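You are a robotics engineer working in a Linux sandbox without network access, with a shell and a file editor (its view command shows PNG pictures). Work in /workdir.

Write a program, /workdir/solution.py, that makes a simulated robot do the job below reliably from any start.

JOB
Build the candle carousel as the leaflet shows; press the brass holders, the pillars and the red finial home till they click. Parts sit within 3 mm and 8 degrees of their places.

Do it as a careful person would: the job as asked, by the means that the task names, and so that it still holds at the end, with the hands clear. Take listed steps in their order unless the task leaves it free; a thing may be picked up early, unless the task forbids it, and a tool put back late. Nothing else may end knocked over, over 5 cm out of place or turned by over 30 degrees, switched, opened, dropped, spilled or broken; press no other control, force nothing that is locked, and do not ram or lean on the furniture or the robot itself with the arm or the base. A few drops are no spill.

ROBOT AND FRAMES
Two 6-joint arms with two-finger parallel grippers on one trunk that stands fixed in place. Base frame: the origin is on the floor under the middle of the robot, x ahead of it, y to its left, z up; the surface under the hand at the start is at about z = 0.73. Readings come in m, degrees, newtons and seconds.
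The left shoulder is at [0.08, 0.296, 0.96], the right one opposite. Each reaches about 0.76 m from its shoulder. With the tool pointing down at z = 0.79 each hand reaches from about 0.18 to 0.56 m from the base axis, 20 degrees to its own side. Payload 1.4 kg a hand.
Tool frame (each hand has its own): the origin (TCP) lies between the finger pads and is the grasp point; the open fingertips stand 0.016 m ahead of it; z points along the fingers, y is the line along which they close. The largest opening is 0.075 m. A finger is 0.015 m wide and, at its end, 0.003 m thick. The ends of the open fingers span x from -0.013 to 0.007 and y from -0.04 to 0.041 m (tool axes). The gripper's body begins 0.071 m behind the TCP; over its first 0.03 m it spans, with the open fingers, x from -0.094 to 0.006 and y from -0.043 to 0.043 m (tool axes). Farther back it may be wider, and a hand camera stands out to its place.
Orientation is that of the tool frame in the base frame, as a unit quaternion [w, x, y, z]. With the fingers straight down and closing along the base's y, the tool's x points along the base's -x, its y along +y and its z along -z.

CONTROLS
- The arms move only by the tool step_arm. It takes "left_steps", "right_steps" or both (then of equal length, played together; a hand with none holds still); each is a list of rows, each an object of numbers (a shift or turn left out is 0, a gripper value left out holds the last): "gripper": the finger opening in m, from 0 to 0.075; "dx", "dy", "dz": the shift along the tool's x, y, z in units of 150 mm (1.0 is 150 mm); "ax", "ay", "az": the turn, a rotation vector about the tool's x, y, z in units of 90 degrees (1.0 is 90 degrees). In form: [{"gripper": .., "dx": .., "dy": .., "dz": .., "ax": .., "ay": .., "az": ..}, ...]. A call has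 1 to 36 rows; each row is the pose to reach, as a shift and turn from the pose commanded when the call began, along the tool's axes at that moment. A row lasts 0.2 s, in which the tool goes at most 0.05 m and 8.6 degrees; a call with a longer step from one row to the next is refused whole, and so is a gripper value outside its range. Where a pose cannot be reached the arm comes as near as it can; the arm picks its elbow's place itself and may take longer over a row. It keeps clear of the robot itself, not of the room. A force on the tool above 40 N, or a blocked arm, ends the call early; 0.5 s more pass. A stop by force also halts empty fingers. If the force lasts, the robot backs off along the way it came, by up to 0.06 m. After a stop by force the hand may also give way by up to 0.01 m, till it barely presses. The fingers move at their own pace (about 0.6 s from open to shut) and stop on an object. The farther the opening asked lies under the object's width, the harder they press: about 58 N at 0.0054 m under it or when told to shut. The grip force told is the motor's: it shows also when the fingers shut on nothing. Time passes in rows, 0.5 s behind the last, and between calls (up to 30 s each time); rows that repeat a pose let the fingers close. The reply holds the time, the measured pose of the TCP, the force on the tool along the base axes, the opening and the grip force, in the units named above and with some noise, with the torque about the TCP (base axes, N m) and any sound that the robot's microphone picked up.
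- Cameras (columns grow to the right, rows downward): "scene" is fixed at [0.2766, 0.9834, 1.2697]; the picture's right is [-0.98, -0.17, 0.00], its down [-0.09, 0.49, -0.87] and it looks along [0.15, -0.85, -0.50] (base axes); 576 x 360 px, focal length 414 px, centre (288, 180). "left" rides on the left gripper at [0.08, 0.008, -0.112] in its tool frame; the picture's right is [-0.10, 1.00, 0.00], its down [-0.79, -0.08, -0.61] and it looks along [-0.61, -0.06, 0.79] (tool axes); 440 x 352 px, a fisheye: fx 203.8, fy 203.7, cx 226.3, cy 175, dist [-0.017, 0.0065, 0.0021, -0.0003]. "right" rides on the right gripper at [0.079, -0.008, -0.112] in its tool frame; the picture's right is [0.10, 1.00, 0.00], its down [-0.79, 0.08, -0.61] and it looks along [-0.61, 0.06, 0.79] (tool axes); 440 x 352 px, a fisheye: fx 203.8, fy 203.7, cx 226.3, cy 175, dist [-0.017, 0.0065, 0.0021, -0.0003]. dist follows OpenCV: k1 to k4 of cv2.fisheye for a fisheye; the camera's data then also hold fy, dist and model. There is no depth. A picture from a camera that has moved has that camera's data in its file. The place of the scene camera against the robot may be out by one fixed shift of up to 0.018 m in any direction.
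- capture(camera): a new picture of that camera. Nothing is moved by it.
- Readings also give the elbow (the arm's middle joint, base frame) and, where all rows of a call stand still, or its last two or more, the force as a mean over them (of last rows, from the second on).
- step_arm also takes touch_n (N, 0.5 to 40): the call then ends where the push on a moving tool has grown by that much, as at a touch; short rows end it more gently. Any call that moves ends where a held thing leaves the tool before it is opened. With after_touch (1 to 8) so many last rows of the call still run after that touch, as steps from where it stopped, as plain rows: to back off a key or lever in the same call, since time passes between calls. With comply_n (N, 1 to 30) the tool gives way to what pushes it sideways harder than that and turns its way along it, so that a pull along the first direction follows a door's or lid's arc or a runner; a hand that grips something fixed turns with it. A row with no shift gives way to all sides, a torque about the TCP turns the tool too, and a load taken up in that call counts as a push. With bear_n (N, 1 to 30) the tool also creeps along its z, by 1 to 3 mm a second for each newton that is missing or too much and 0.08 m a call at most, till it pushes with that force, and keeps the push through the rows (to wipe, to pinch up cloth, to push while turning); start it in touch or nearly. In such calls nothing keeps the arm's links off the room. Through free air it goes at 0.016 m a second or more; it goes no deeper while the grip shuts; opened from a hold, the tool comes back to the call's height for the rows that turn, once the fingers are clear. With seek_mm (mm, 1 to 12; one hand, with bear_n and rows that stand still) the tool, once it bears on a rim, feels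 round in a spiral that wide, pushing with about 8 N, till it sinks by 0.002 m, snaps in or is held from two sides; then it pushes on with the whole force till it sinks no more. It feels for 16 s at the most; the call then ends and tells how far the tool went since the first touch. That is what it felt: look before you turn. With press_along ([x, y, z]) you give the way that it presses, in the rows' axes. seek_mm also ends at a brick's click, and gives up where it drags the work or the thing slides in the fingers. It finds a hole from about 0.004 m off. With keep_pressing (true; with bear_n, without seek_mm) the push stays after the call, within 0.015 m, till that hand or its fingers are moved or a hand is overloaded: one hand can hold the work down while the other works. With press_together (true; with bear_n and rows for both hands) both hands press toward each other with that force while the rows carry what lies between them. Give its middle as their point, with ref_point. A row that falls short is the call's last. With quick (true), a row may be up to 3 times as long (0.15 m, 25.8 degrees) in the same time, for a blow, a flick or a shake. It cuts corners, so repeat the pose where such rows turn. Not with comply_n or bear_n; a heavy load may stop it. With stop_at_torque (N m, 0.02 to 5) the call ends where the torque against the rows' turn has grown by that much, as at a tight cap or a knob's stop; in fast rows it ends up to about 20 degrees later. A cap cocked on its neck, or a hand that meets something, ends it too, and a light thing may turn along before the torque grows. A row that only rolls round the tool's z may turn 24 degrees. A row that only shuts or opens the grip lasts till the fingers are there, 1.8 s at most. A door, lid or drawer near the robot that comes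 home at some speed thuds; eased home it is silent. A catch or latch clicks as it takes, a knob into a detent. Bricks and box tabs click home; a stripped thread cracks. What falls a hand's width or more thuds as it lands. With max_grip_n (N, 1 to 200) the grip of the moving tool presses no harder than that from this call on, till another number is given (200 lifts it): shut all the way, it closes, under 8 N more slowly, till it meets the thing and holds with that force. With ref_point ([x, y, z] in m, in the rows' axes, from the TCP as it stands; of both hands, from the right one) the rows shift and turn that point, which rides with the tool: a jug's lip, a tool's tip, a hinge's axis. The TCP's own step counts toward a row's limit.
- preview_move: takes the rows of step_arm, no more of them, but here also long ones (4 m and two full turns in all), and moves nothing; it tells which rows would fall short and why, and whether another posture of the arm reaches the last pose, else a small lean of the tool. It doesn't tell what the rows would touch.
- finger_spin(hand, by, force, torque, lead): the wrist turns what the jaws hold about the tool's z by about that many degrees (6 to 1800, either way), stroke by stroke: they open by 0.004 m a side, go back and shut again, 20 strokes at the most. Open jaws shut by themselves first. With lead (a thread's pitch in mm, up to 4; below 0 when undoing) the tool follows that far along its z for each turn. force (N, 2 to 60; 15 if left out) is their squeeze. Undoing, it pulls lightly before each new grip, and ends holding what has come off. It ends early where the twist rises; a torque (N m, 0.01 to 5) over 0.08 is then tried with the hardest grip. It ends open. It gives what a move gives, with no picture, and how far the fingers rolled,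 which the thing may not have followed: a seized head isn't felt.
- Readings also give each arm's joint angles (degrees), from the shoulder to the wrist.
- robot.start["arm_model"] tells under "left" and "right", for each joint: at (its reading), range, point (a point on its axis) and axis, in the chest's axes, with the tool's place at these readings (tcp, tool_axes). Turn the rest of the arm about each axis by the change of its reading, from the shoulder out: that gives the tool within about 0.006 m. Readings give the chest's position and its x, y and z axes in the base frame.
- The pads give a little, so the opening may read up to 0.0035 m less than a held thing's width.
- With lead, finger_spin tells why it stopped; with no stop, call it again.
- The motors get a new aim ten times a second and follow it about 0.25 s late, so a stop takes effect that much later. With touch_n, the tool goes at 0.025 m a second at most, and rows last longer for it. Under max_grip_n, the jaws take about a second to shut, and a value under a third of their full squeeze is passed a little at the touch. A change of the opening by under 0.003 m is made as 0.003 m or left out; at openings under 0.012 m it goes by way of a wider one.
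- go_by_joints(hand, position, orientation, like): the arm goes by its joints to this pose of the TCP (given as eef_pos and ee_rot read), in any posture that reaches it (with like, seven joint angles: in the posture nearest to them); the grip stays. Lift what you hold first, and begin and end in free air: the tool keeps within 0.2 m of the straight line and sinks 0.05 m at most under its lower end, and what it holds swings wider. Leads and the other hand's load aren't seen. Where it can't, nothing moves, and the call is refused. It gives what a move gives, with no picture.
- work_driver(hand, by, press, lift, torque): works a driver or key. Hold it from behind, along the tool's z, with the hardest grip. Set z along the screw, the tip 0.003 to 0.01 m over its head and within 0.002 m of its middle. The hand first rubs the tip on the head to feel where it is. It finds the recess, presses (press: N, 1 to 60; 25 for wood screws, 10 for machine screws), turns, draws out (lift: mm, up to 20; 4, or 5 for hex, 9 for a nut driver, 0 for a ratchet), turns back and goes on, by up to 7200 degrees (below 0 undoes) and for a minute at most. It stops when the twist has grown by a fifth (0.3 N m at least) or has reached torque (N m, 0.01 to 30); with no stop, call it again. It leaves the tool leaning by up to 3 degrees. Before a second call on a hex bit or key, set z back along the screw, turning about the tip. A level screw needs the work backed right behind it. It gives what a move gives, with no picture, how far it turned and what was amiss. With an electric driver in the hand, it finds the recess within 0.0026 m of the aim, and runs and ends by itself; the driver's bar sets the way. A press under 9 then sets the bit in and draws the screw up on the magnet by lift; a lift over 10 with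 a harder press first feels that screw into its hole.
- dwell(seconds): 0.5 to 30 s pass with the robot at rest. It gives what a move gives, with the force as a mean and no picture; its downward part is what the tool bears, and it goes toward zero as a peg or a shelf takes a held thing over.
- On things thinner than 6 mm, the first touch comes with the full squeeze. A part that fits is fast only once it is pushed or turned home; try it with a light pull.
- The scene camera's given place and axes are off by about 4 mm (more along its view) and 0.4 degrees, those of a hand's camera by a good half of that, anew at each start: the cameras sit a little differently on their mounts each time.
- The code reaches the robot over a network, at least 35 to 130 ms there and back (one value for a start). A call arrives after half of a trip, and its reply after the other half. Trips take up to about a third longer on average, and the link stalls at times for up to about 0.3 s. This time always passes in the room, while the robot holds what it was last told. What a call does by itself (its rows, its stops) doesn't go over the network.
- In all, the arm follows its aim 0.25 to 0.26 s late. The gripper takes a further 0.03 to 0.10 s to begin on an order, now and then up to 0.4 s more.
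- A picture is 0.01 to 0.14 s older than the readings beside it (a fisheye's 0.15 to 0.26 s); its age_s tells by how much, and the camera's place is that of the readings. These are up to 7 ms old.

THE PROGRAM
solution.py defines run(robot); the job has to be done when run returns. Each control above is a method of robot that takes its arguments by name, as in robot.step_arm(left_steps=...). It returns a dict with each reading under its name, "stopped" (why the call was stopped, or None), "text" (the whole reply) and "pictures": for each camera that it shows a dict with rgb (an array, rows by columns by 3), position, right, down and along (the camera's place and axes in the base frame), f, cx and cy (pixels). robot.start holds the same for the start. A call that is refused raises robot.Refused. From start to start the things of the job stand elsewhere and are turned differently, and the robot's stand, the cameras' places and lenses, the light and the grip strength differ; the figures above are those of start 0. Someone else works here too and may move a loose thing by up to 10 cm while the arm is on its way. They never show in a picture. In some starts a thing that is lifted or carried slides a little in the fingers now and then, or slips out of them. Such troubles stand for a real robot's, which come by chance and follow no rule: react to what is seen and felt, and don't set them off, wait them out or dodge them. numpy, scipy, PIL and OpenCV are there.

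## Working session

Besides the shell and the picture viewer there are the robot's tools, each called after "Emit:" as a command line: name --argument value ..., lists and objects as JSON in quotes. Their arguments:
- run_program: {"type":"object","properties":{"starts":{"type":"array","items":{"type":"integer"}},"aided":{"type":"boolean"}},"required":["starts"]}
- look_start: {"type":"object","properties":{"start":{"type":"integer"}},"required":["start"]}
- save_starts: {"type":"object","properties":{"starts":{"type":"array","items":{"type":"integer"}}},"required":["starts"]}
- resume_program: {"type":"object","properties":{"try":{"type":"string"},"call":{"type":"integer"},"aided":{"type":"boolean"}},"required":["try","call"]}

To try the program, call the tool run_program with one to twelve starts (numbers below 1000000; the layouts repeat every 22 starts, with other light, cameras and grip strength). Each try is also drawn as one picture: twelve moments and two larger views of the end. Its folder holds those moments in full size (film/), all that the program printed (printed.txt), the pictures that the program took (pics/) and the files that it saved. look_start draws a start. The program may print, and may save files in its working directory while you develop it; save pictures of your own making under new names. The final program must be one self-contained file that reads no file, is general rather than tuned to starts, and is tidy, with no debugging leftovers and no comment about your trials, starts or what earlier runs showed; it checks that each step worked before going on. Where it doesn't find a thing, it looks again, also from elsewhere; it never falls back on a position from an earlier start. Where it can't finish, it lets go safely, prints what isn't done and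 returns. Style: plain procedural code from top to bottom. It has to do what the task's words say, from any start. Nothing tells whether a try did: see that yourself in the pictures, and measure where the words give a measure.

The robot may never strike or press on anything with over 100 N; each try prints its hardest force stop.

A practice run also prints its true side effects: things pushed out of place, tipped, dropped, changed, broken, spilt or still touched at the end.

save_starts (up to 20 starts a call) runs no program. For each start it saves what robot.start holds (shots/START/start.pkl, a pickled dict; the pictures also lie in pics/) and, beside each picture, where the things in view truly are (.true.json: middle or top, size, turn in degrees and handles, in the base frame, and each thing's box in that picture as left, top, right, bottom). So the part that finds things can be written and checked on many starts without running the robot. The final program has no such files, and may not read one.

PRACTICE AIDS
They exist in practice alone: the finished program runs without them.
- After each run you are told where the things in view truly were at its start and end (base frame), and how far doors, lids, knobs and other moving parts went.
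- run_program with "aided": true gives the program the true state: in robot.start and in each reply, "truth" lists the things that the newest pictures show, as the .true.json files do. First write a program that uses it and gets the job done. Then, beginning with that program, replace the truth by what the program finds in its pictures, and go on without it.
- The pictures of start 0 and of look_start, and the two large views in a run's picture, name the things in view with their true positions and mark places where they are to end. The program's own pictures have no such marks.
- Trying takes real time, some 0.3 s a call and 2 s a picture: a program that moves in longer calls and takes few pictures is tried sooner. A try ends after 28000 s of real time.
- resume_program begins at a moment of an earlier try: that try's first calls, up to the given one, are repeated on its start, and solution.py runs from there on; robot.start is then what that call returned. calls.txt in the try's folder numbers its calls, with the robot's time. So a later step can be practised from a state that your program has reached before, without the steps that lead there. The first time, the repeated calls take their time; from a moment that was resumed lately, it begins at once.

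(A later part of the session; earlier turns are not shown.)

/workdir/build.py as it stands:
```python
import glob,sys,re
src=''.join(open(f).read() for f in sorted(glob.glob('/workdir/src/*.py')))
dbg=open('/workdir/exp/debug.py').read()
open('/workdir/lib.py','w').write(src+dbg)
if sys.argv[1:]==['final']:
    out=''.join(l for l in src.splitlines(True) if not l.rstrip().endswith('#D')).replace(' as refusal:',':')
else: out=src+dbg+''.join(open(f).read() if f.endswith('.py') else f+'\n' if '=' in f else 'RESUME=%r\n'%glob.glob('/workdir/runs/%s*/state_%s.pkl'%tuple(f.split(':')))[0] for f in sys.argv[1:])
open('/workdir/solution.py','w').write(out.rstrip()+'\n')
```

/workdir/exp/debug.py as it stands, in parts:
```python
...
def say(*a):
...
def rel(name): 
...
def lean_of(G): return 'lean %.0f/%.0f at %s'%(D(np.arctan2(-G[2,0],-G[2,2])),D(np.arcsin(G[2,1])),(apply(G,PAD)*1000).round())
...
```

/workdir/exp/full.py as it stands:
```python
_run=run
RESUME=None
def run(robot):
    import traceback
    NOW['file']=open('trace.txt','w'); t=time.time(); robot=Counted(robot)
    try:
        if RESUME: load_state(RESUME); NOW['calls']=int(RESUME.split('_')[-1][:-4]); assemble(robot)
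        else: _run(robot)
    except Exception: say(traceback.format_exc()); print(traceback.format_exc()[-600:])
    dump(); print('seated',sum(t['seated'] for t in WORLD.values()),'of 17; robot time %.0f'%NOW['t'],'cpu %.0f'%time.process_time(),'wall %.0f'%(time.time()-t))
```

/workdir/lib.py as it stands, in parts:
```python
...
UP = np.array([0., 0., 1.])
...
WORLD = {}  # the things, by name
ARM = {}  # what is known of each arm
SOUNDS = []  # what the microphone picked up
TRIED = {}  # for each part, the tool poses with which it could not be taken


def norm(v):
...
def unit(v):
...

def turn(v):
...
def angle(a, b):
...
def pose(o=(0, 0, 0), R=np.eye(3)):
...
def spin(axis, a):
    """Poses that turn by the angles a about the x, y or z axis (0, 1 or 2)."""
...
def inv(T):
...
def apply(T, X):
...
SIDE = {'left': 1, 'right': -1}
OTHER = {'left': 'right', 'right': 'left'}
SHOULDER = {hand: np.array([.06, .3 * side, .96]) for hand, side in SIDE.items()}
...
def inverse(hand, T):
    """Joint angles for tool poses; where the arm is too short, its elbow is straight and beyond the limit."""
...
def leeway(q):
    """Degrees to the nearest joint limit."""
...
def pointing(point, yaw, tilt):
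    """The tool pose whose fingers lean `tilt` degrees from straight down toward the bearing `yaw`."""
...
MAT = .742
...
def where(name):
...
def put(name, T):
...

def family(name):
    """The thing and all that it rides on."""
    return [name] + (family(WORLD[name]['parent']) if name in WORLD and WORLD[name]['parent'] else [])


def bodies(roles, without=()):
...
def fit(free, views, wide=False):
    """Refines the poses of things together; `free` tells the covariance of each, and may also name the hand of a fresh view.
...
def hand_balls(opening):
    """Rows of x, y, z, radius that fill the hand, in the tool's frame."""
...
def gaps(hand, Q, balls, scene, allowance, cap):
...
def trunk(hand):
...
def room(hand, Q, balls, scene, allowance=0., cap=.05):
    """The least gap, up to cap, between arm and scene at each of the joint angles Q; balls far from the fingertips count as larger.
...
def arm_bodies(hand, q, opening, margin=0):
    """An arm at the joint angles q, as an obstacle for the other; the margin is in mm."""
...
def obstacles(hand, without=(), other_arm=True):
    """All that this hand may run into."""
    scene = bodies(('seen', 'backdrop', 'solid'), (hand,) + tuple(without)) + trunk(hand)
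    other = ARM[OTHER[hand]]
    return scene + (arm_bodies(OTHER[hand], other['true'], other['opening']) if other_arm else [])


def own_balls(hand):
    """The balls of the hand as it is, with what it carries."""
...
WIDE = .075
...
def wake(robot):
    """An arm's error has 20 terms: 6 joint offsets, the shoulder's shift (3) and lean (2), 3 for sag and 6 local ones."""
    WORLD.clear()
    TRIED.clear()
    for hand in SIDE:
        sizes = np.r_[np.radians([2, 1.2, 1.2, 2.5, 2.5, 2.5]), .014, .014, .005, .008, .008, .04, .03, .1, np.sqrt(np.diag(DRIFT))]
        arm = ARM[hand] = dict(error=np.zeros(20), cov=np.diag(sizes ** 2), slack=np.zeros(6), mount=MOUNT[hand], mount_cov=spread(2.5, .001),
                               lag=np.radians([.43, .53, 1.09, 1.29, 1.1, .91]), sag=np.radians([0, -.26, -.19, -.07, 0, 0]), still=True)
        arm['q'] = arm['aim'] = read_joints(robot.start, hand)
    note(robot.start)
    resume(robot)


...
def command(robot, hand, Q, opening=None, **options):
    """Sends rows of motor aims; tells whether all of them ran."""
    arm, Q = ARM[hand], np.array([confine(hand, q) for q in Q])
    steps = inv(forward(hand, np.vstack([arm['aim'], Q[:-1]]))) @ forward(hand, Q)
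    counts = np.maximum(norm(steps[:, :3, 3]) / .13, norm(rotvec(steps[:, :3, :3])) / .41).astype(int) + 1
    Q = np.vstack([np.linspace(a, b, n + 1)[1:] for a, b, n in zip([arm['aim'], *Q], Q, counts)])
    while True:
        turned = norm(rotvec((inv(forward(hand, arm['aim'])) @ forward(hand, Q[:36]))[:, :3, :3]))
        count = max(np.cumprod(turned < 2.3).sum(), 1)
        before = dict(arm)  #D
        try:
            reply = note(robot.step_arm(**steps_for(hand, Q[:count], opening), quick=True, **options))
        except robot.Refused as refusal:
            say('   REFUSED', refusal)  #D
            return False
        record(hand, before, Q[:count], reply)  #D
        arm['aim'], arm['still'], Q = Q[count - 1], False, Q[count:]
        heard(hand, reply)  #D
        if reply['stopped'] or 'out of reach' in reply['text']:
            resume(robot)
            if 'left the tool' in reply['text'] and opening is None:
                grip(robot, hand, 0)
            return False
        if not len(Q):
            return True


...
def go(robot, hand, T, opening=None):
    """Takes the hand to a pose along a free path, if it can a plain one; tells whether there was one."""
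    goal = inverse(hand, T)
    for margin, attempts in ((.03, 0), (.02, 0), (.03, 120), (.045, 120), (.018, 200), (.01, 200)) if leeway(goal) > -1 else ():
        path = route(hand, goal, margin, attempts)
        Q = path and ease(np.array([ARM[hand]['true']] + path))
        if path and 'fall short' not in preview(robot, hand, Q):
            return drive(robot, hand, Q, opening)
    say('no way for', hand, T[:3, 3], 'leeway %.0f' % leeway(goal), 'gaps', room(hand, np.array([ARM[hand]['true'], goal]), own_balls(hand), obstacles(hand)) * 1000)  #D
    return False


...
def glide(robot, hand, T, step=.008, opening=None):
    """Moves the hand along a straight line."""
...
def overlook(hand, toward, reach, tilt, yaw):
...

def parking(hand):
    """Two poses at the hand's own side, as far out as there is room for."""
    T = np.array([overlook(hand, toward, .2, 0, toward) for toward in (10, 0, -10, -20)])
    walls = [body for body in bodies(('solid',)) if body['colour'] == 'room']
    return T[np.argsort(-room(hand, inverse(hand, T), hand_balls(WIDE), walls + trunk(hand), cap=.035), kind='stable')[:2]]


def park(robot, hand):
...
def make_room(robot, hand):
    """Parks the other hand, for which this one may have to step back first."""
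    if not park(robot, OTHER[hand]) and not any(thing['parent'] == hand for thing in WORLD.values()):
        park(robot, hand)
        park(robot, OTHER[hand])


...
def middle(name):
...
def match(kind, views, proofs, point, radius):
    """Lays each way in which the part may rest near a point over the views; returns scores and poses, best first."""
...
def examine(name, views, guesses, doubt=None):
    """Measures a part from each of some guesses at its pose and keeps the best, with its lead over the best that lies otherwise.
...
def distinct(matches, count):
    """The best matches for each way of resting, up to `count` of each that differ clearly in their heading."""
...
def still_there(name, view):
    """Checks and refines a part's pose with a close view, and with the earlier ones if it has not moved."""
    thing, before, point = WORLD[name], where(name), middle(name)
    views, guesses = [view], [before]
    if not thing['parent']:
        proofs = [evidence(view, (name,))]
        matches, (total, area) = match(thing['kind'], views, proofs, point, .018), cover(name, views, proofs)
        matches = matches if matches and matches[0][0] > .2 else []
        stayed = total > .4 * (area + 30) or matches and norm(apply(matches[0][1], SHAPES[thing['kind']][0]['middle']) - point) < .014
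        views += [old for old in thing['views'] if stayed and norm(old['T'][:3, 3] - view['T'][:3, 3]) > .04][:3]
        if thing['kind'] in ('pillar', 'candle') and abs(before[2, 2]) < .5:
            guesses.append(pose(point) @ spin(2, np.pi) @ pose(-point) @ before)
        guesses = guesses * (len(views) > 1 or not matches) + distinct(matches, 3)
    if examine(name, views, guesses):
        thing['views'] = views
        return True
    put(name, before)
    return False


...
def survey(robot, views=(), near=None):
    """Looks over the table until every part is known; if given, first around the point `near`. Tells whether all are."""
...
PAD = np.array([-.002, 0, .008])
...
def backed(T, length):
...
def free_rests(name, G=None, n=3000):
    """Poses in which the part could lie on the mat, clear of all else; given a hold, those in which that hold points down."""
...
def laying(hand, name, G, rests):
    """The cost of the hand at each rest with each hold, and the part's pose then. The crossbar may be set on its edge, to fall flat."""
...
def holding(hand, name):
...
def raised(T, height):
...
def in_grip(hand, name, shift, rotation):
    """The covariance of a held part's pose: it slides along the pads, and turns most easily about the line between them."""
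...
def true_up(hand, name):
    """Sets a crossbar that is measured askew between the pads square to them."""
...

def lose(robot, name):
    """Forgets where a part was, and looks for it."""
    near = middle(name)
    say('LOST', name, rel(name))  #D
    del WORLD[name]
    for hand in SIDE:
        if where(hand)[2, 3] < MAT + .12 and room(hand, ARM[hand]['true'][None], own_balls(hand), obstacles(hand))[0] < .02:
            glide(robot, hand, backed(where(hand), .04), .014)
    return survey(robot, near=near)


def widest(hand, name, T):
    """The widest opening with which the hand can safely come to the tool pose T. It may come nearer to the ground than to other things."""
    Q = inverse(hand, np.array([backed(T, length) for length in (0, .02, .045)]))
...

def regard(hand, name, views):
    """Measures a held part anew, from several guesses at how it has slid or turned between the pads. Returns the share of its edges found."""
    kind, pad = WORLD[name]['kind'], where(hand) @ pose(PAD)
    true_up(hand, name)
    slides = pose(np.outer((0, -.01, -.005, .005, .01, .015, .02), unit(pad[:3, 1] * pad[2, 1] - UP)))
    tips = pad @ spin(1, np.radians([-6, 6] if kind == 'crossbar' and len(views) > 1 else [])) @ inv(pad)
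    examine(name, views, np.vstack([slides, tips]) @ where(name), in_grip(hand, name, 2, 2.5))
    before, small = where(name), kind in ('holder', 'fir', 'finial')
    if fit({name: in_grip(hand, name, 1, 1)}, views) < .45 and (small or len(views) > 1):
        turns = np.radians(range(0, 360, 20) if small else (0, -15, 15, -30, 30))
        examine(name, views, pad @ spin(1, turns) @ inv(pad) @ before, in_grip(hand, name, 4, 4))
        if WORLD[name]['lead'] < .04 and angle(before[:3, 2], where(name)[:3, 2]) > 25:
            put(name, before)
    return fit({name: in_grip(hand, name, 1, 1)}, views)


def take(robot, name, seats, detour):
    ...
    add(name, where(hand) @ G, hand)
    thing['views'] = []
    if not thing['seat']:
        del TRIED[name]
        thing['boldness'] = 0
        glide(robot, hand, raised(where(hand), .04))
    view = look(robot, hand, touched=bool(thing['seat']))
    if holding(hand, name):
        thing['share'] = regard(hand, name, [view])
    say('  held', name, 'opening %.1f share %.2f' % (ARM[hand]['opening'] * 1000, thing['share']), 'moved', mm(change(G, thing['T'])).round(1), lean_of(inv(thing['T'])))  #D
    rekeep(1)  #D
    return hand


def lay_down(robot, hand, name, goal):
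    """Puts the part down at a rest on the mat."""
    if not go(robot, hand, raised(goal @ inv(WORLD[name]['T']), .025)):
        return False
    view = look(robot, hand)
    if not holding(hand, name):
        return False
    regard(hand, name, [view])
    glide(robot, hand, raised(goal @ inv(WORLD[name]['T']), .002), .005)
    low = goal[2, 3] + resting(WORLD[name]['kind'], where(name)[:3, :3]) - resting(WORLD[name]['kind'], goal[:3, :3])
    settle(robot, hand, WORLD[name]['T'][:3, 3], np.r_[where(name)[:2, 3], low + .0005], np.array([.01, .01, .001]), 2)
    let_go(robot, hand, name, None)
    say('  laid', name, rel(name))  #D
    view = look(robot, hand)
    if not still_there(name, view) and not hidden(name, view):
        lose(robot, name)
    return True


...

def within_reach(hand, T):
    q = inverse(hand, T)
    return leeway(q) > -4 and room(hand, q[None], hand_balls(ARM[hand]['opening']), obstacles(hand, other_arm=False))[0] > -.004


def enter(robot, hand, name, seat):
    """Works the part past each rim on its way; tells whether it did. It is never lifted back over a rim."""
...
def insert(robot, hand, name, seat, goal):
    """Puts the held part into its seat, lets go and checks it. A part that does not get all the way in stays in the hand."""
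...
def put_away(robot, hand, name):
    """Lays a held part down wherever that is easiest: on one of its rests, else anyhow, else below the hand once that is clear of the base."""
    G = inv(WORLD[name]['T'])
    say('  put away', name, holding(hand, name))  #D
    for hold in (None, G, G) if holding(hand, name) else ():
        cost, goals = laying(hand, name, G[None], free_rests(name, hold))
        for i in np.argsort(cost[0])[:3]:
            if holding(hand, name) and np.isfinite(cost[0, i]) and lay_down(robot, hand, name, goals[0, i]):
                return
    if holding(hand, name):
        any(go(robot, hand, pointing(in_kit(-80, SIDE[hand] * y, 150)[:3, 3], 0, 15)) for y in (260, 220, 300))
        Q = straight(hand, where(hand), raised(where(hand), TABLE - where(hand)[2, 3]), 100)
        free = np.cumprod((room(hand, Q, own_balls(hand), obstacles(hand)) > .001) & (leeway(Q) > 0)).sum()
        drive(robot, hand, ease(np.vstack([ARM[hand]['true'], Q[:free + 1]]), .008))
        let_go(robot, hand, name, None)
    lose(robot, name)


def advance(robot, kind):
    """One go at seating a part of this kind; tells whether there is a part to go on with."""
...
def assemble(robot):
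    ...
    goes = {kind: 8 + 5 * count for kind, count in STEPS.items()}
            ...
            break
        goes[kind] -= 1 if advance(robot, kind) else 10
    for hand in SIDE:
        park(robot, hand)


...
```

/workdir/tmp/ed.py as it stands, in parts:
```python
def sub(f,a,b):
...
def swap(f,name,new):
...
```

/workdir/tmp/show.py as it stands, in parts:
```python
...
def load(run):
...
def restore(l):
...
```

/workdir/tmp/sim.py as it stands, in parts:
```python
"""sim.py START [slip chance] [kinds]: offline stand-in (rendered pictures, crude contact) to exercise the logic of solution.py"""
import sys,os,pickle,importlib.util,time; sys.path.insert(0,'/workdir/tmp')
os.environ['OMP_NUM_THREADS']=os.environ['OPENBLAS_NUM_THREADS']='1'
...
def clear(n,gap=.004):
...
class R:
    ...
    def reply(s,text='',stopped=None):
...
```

```bash
cd /workdir && cat > tmp/d4.py <<'E'
import sys; sys.path.insert(0,'tmp')
from show import *
import re
np.set_printoptions(precision=2,suppress=True,linewidth=200)
cands=[(0,.2,.025,0),(0,.25,.1,35),(0,.28,.15,55),(0,.3,.2,75),(0,.32,.25,90),(0,.25,.15,50),(-8,.3,.2,75)]
def cand(o,c): return pointing(SHOULDER[o]+c[1]*turn(UP*np.radians(SIDE[o]*c[0]))[:,0]+UP*c[2],SIDE[o]*c[0],c[3])
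first=True
for run,times in [('032_start110',(1259,1593)),('032_start119',(1357,1612,1692)),('032_start125',(1448,1517)),('032_start115',(1287,)),('031_start102',(503,1911))]:
    lines=open(f'runs/{run}/trace.txt').read().splitlines(); L=load(run)
    for l in lines:
        m=re.match(r'\s*(\d+)/(\d+)\s+held (\w+(?: \d)?) ',l)
        if m and int(m[1]) in times:
            e=L[int(m[2])-1]; restore(e); hand=e['tag']; o=OTHER[hand]; T=where(hand)
            Q=inverse(hand,np.array([T,raised(T,.04)]))
            qs=[inverse(o,cand(o,c)) for c in cands]
            walls = [body for body in bodies(('solid',)) if body['colour'] == 'room']
            if first:
                for c,q in zip(cands,qs): print(c,np.degrees(q).round(),'leeway %.0f'%leeway(q),'walls',room(o,q[None],hand_balls(WIDE),walls+trunk(o),cap=.1)*1000)
                first=False
            P=np.array([overlook(o, toward, .2, 0, toward) for toward in (10, 0, -10, -20)])
            print(run,m[1],hand,[int(1000*gaps(hand,Q,hand_balls(.03),arm_bodies(o,q,WIDE),0,.2).min()) for q in [ARM[o]['true']]+qs],'park room',(1000*room(o,inverse(o,P),hand_balls(WIDE),walls+trunk(o),cap=.035)).round(),(1000*gaps(o,inverse(o,P),hand_balls(WIDE),walls,0,.1)).round(), where('kit')[:2,3])
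E
python tmp/d4.py
```

```text
(0, 0.2, 0.025, 0) [ -2.  -1. 105.  76.  -0.  -2.] leeway 9 walls [35.59]
(0, 0.25, 0.1, 35) [ -2. -20. 108.  57.  -1.  -2.] leeway 28 walls [29.33]
(0, 0.28, 0.15, 55) [ -2. -28. 112.  41.  -2.  -1.] leeway 44 walls [23.25]
(0, 0.3, 0.2, 75) [ -3. -36. 119.  21.  -3.  -1.] leeway 44 walls [18.64]
(0, 0.32, 0.25, 90) [ -3. -36. 122.   4.  -3.   0.] leeway 43 walls [8.]
(0, 0.25, 0.15, 50) [ -3. -30. 109.  51.  -2.  -2.] leeway 34 walls [20.33]
(-8, 0.3, 0.2, 75) [  4. -36. 120.  21.  -4.  -1.] leeway 44 walls [18.65]
032_start110 1259 left [2, 0, 36, 57, 100, 104, 64, 82] park room [ 6. 35. 35. 35.] [ 6. 52. 77. 78.] [0.49 0.16]
032_start110 1593 left [7, 4, 34, 53, 93, 104, 63, 70] park room [ 6. 35. 35. 35.] [ 6. 52. 77. 78.] [0.49 0.16]
032_start119 1357 left [4, 76, 107, 119, 140, 143, 118, 113] park room [ 7. 32. 32. 33.] [ 7. 55. 67. 60.] [0.48 0.18]
032_start119 1612 left [-5, 53, 64, 72, 90, 116, 85, 56] park room [ 7. 32. 32. 33.] [ 7. 55. 67. 60.] [0.48 0.18]
032_start119 1692 left [0, 29, 52, 63, 80, 113, 79, 50] park room [ 7. 32. 32. 33.] [ 7. 55. 67. 60.] [0.48 0.18]
032_start125 1448 left [-7, 50, 60, 68, 82, 113, 82, 52] park room [34. 34. 35. 35.] [71. 97. 97. 97.] [0.52 0.11]
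032_start125 1517 left [-7, 37, 46, 58, 69, 105, 70, 43] park room [34. 34. 35. 35.] [71. 97. 97. 97.] [0.52 0.11]
032_start115 1287 left [6, 55, 87, 96, 126, 143, 102, 97] park room [34. 34. 34. 34.] [97. 97. 97. 97.] [0.57 0.03]
031_start102 503 right [-2, -34, 32, 51, 40, 48, 58, 27] park room [35. 35. 35. 35.] [97. 97. 97. 97.] [0.52 0.05]
031_start102 1911 right [-3, -21, 40, 50, 43, 54, 69, 26] park room [35. 35. 35. 35.] [96. 96. 96. 96.] [0.52 0.05]
```

```bash
cd /workdir && cat tmp/ed.py && cat > tmp/p1.py <<'E'
import sys; sys.path.insert(0,'/workdir/tmp')
from ed import *
# 1 the last known pose is always a guess
sub('72',"        guesses = guesses * (len(views) > 1 or not matches) + distinct(matches, 3)\n","        guesses += distinct(matches, 3)\n")
# 2 the place of a lost part stays an obstacle during the search
sub('10',"TRIED = {}  # for each part, the tool poses with which it could not be taken\n","TRIED = {}  # for each part, the tool poses with which it could not be taken\nSHUNNED = []  # the bodies of a part that is being searched for, where it last was\n")
sub('40',"(hand,) + tuple(without)) + trunk(hand)\n","(hand,) + tuple(without)) + trunk(hand) + SHUNNED\n")
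swap('85','lose','''def lose(robot, name):
    """Forgets where a part was, and looks for it. Meanwhile the hands keep clear of that place, as it may be there after all."""
    near = middle(name)
    say('LOST', name, rel(name))  #D
    if WORLD[name]['parent'] not in SIDE:
        SHUNNED.extend(body for body in bodies(('seen', 'solid')) if body['names'][0] == name)
    del WORLD[name]
    for hand in SIDE:
        if where(hand)[2, 3] < MAT + .12 and room(hand, ARM[hand]['true'][None], own_balls(hand), obstacles(hand))[0] < .02:
            glide(robot, hand, backed(where(hand), .04), .014)
    survey(robot, near=near)
    SHUNNED.clear()
''')
# 3 a large turn in the grip is believed only on good evidence
swap('85','regard','''def regard(hand, name, views):
    """Measures a held part anew, from several guesses at how it has slid or turned between the pads. Returns the share of its edges found.
    A large turn is believed only if it fits well."""
    kind, pad = WORLD[name]['kind'], where(hand) @ pose(PAD)
    true_up(hand, name)
    slides = pose(np.outer((0, -.01, -.005, .005, .01, .015, .02), unit(pad[:3, 1] * pad[2, 1] - UP)))
    tips = pad @ spin(1, np.radians([-6, 6] if kind == 'crossbar' and len(views) > 1 else [])) @ inv(pad)
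    examine(name, views, np.vstack([slides, tips]) @ where(name), in_grip(hand, name, 2, 2.5))
    share, before, small = fit({name: in_grip(hand, name, 1, 1)}, views), where(name), kind in ('holder', 'fir', 'finial')
    if share < .45 and (small or len(views) > 1):
        turns = np.radians(range(0, 360, 20) if small else (0, -15, 15, -30, 30))
        examine(name, views, pad @ spin(1, turns) @ inv(pad) @ before, in_grip(hand, name, 4, 4))
        if angle(before[:3, 2], where(name)[:3, 2]) > 20 and fit({name: in_grip(hand, name, 1, 1)}, views) < max(share + .1, .55 * small):
            put(name, before)
    return fit({name: in_grip(hand, name, 1, 1)}, views)
''')
# 4 no straight move to a pose that was not planned
sub('85','''    regard(hand, name, [view])
    glide(robot, hand, raised(goal @ inv(WORLD[name]['T']), .002), .005)
''','''    regard(hand, name, [view])
    T = raised(goal @ inv(WORLD[name]['T']), .002)
    if angle(T[:3, 2], where(hand)[:3, 2]) > 20 or not within_reach(hand, T):
        say('  rest out of reach', lean_of(inv(WORLD[name]['T'])))  #D
        return False
    glide(robot, hand, T, .005)
''')
sub('85','''def within_reach(hand, T):
    q = inverse(hand, T)
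    return leeway(q) > -4 and room(hand, q[None], hand_balls(ARM[hand]['opening']), obstacles(hand, other_arm=False))[0] > -.004


''','')
sub('85','''def lay_down(robot''','''def within_reach(hand, T):
    q = inverse(hand, T)
    return leeway(q) > -4 and room(hand, q[None], hand_balls(ARM[hand]['opening']), obstacles(hand, other_arm=False))[0] > -.004


def lay_down(robot''')
sub('90','''    G = inv(WORLD[name]['T'])
    say('  put away', name, holding(hand, name))  #D
    for hold in (None, G, G) if holding(hand, name) else ():
        cost, goals = laying(hand, name, G[None], free_rests(name, hold))
''','''    say('  put away', name, holding(hand, name))  #D
    for anyhow in (False, True, True) if holding(hand, name) else ():
        G = inv(WORLD[name]['T'])
        cost, goals = laying(hand, name, G[None], free_rests(name, G if anyhow else None))
''')
# 5 stops by force
sub('50',"sag=np.radians([0, -.26, -.19, -.07, 0, 0]), still=True)","sag=np.radians([0, -.26, -.19, -.07, 0, 0]), still=True, jolts=0)")
sub('50',"""        if reply['stopped'] or 'out of reach' in reply['text']:
""","""        if reply['stopped'] or 'out of reach' in reply['text']:
            arm['jolts'] += 'force' in str(reply['stopped'])
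""")
sub('50','''tells whether there was one."""
    goal = inverse(hand, T)
''','''tells whether there was one.
    A load that has twice stopped the arm is not dragged any farther."""
    goal = inverse(hand, T)
    if ARM[hand]['jolts'] > 1 and laden(hand):
        return False
''')
sub('20','''def family(name):''','''def laden(hand):
    return any(thing['parent'] == hand for thing in WORLD.values())


def family(name):''')
sub('70',"and not any(thing['parent'] == hand for thing in WORLD.values()):","and not laden(hand):")
sub('90',"""        goes[kind] -= 1 if advance(robot, kind) else 10
""","""        goes[kind] -= 1 if advance(robot, kind) else 10
        for arm in ARM.values():
            goes[kind], arm['jolts'] = goes[kind] - 2 * arm['jolts'], 0
""")
# 6 parking
swap('70','parking','''def parking(hand):
    """Two raised poses at the hand's own side, as far out as there is room for."""
    yaws = SIDE[hand] * np.array([8, 0, -10, -20])
    T = pointing(SHOULDER[hand] + apply(spin(2, np.radians(yaws)), [(.25, 0, .1)])[:, 0], yaws, 35)
    walls = [body for body in bodies(('solid',)) if body['colour'] == 'room']
    return T[np.argsort(-gaps(hand, inverse(hand, T), hand_balls(WIDE), walls, 0, .035), kind='stable')[:2]]
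''')
E
python tmp/p1.py && python build.py exp/full.py && grep -n "lose(robot" src/*.py | grep -v "^.*def " | cut -c1-120; grep -n "jolts\|load_state" exp/debug.py tmp/sim.py | head; grep -h "stopped in row" runs/0[23]*/trace.txt | sed 's/.*hand): //; s/[0-9]\+/N/g' | cut -c1-70 | sort | uniq -c
```

```text
def sub(f,a,b):
    import glob
    f=glob.glob('/workdir/src/'+f+'*')[0] if '/' not in f else f
    s=open(f).read(); assert s.count(a)==1,(f,s.count(a),a); open(f,'w').write(s.replace(a,b))

def swap(f,name,new):
    import glob,re
    f=glob.glob('/workdir/src/'+f+'*')[0]; s=open(f).read()
    m=re.search(r'^def %s\(.*?(?=\n\n\n|\Z)'%name,s,re.S|re.M); assert m,name
    open(f,'w').write(s[:m.start()]+new.strip('\n')+s[m.end():])
src/85_handle.py:102:            lose(robot, name)
src/85_handle.py:149:        lose(robot, name)
src/85_handle.py:160:        lose(robot, name)
src/85_handle.py:202:        lose(robot, name)
src/85_handle.py:438:                lose(robot, name)
src/85_handle.py:456:        lose(robot, name)
src/90_run.py:74:    lose(robot, name)
src/90_run.py:104:            lose(robot, name)
exp/debug.py:48:def load_state(path):
      1 the arm was blocked (arm near the other arm); the commanded pose is no
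      1 the arm was blocked (forearm on something outside); the commanded pose
      1 the arm was blocked (hand on something outside); the commanded pose is
      5 the arm was blocked; the commanded pose is now the measured one'] F [-
     48 the force on the tool passed its limit at N N (the readings are from a
     18 the held thing left the tool; the commanded pose is now the measured o
```

```bash
cd /workdir && ls && wc -l src/* && ls tmp | head -80
```

```text
__pycache__
build.py
dev
exp
lib.py
pics
runs
shots
solution.py
src
start0
tmp
   169 src/10_math.py
   109 src/20_model.py
   309 src/30_vision.py
   163 src/40_space.py
   319 src/50_arm.py
    43 src/60_watch.py
   120 src/70_find.py
   263 src/72_seek.py
   146 src/80_plan.py
   499 src/85_handle.py
    58 src/87_turn.py
   129 src/90_run.py
  2327 total
a.png
a28.py
b.png
b1.py
b2.py
b3.py
b4.py
body.py
c.png
c1.py
c2.py
c3.py
cases.pkl
colours.pkl
crops.py
d1.py
d2.py
d3.py
d4.py
drives.pkl
e.py
e1.py
e2.py
e3.py
e4.py
e5.py
e6.py
ed.py
entered.pkl
f1.py
f2.py
f3.py
f44.py
fake.py
fl.pkl
fl.py
fl2.py
g1.py
g2.py
g3.py
g4.py
g5.py
g6.py
g7.py
g8.py
guard.py
h1.py
k1.py
k2.py
kin0.py
lay.py
lim.py
lint.py
m1.py
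m2.py
m3.py
m4.py
mont.py
moves029.pkl
mv.py
n1.py
near.py
nudges.pkl
o1.txt
o2.txt
p1.py
p2.py
p3.py
pk.py
plan.py
plot.py
q1.py
q2.py
q3.py
q4.py
r1.py
r2.py
rect.py
res.pkl
s1.py
```

```bash
cd /workdir && diff -r tmp/src_032 src; cat build.py
```

```text
diff -r tmp/src_032/10_math.py src/10_math.py
21a22
> SHUNNED = []  # the bodies of a part that is being searched for, where it last was
diff -r tmp/src_032/20_model.py src/20_model.py
91a92,95
> def laden(hand):
>     return any(thing['parent'] == hand for thing in WORLD.values())
> 
> 
diff -r tmp/src_032/40_space.py src/40_space.py
97c97
<     scene = bodies(('seen', 'backdrop', 'solid'), (hand,) + tuple(without)) + trunk(hand)
---
>     scene = bodies(('seen', 'backdrop', 'solid'), (hand,) + tuple(without)) + trunk(hand) + SHUNNED
diff -r tmp/src_032/50_arm.py src/50_arm.py
32c32
<                                lag=np.radians([.43, .53, 1.09, 1.29, 1.1, .91]), sag=np.radians([0, -.26, -.19, -.07, 0, 0]), still=True)
---
>                                lag=np.radians([.43, .53, 1.09, 1.29, 1.1, .91]), sag=np.radians([0, -.26, -.19, -.07, 0, 0]), still=True, jolts=0)
220a221
>             arm['jolts'] += 'force' in str(reply['stopped'])
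260c261,262
<     """Takes the hand to a pose along a free path, if it can a plain one; tells whether there was one."""
---
>     """Takes the hand to a pose along a free path, if it can a plain one; tells whether there was one.
>     A load that has twice stopped the arm is not dragged any farther."""
261a264,265
>     if ARM[hand]['jolts'] > 1 and laden(hand):
>         return False
diff -r tmp/src_032/70_find.py src/70_find.py
58,59c58,60
<     """Two poses at the hand's own side, as far out as there is room for."""
<     T = np.array([overlook(hand, toward, .2, 0, toward) for toward in (10, 0, -10, -20)])
---
>     """Two raised poses at the hand's own side, as far out as there is room for."""
>     yaws = SIDE[hand] * np.array([8, 0, -10, -20])
>     T = pointing(SHOULDER[hand] + apply(spin(2, np.radians(yaws)), [(.25, 0, .1)])[:, 0], yaws, 35)
61c62
<     return T[np.argsort(-room(hand, inverse(hand, T), hand_balls(WIDE), walls + trunk(hand), cap=.035), kind='stable')[:2]]
---
>     return T[np.argsort(-gaps(hand, inverse(hand, T), hand_balls(WIDE), walls, 0, .035), kind='stable')[:2]]
72c73
<     if not park(robot, OTHER[hand]) and not any(thing['parent'] == hand for thing in WORLD.values()):
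---
>     if not park(robot, OTHER[hand]) and not laden(hand):
diff -r tmp/src_032/72_seek.py src/72_seek.py
218c218
<         guesses = guesses * (len(views) > 1 or not matches) + distinct(matches, 3)
---
>         guesses += distinct(matches, 3)
diff -r tmp/src_032/85_handle.py src/85_handle.py
53c53
<     """Forgets where a part was, and looks for it."""
---
>     """Forgets where a part was, and looks for it. Meanwhile the hands keep clear of that place, as it may be there after all."""
55a56,57
>     if WORLD[name]['parent'] not in SIDE:
>         SHUNNED.extend(body for body in bodies(('seen', 'solid')) if body['names'][0] == name)
60c62,63
<     return survey(robot, near=near)
---
>     survey(robot, near=near)
>     SHUNNED.clear()
113c116,117
<     """Measures a held part anew, from several guesses at how it has slid or turned between the pads. Returns the share of its edges found."""
---
>     """Measures a held part anew, from several guesses at how it has slid or turned between the pads. Returns the share of its edges found.
>     A large turn is believed only if it fits well."""
119,120c123,124
<     before, small = where(name), kind in ('holder', 'fir', 'finial')
<     if fit({name: in_grip(hand, name, 1, 1)}, views) < .45 and (small or len(views) > 1):
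---
>     share, before, small = fit({name: in_grip(hand, name, 1, 1)}, views), where(name), kind in ('holder', 'fir', 'finial')
>     if share < .45 and (small or len(views) > 1):
123c127
<         if WORLD[name]['lead'] < .04 and angle(before[:3, 2], where(name)[:3, 2]) > 25:
---
>         if angle(before[:3, 2], where(name)[:3, 2]) > 20 and fit({name: in_grip(hand, name, 1, 1)}, views) < max(share + .1, .55 * small):
173a178,182
> def within_reach(hand, T):
>     q = inverse(hand, T)
>     return leeway(q) > -4 and room(hand, q[None], hand_balls(ARM[hand]['opening']), obstacles(hand, other_arm=False))[0] > -.004
> 
> 
182c191,195
<     glide(robot, hand, raised(goal @ inv(WORLD[name]['T']), .002), .005)
---
>     T = raised(goal @ inv(WORLD[name]['T']), .002)
>     if angle(T[:3, 2], where(hand)[:3, 2]) > 20 or not within_reach(hand, T):
>         say('  rest out of reach', lean_of(inv(WORLD[name]['T'])))  #D
>         return False
>     glide(robot, hand, T, .005)
326,330d338
< 
< 
< def within_reach(hand, T):
<     q = inverse(hand, T)
<     return leeway(q) > -4 and room(hand, q[None], hand_balls(ARM[hand]['opening']), obstacles(hand, other_arm=False))[0] > -.004
diff -r tmp/src_032/90_run.py src/90_run.py
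61d60
<     G = inv(WORLD[name]['T'])
63,64c62,64
<     for hold in (None, G, G) if holding(hand, name) else ():
<         cost, goals = laying(hand, name, G[None], free_rests(name, hold))
---
>     for anyhow in (False, True, True) if holding(hand, name) else ():
>         G = inv(WORLD[name]['T'])
>         cost, goals = laying(hand, name, G[None], free_rests(name, G if anyhow else None))
115a116,117
>         for arm in ARM.values():
>             goes[kind], arm['jolts'] = goes[kind] - 2 * arm['jolts'], 0
import glob,sys,re
src=''.join(open(f).read() for f in sorted(glob.glob('/workdir/src/*.py')))
dbg=open('/workdir/exp/debug.py').read()
open('/workdir/lib.py','w').write(src+dbg)
if sys.argv[1:]==['final']:
    out=''.join(l for l in src.splitlines(True) if not l.rstrip().endswith('#D')).replace(' as refusal:',':')
else: out=src+dbg+''.join(open(f).read() if f.endswith('.py') else f+'\n' if '=' in f else 'RESUME=%r\n'%glob.glob('/workdir/runs/%s*/state_%s.pkl'%tuple(f.split(':')))[0] for f in sys.argv[1:])
open('/workdir/solution.py','w').write(out.rstrip()+'\n')
```

```bash
cd /workdir && python build.py exp/full.py && (timeout 560 python tmp/sim.py 3 0.05 > tmp/o1.txt 2>&1 &) ; cd /workdir && timeout 560 python tmp/sim.py 11 0.05 > tmp/o2.txt 2>&1; tail -5 tmp/o1.txt tmp/o2.txt
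```

```text
tail: option used in invalid context -- 5
```

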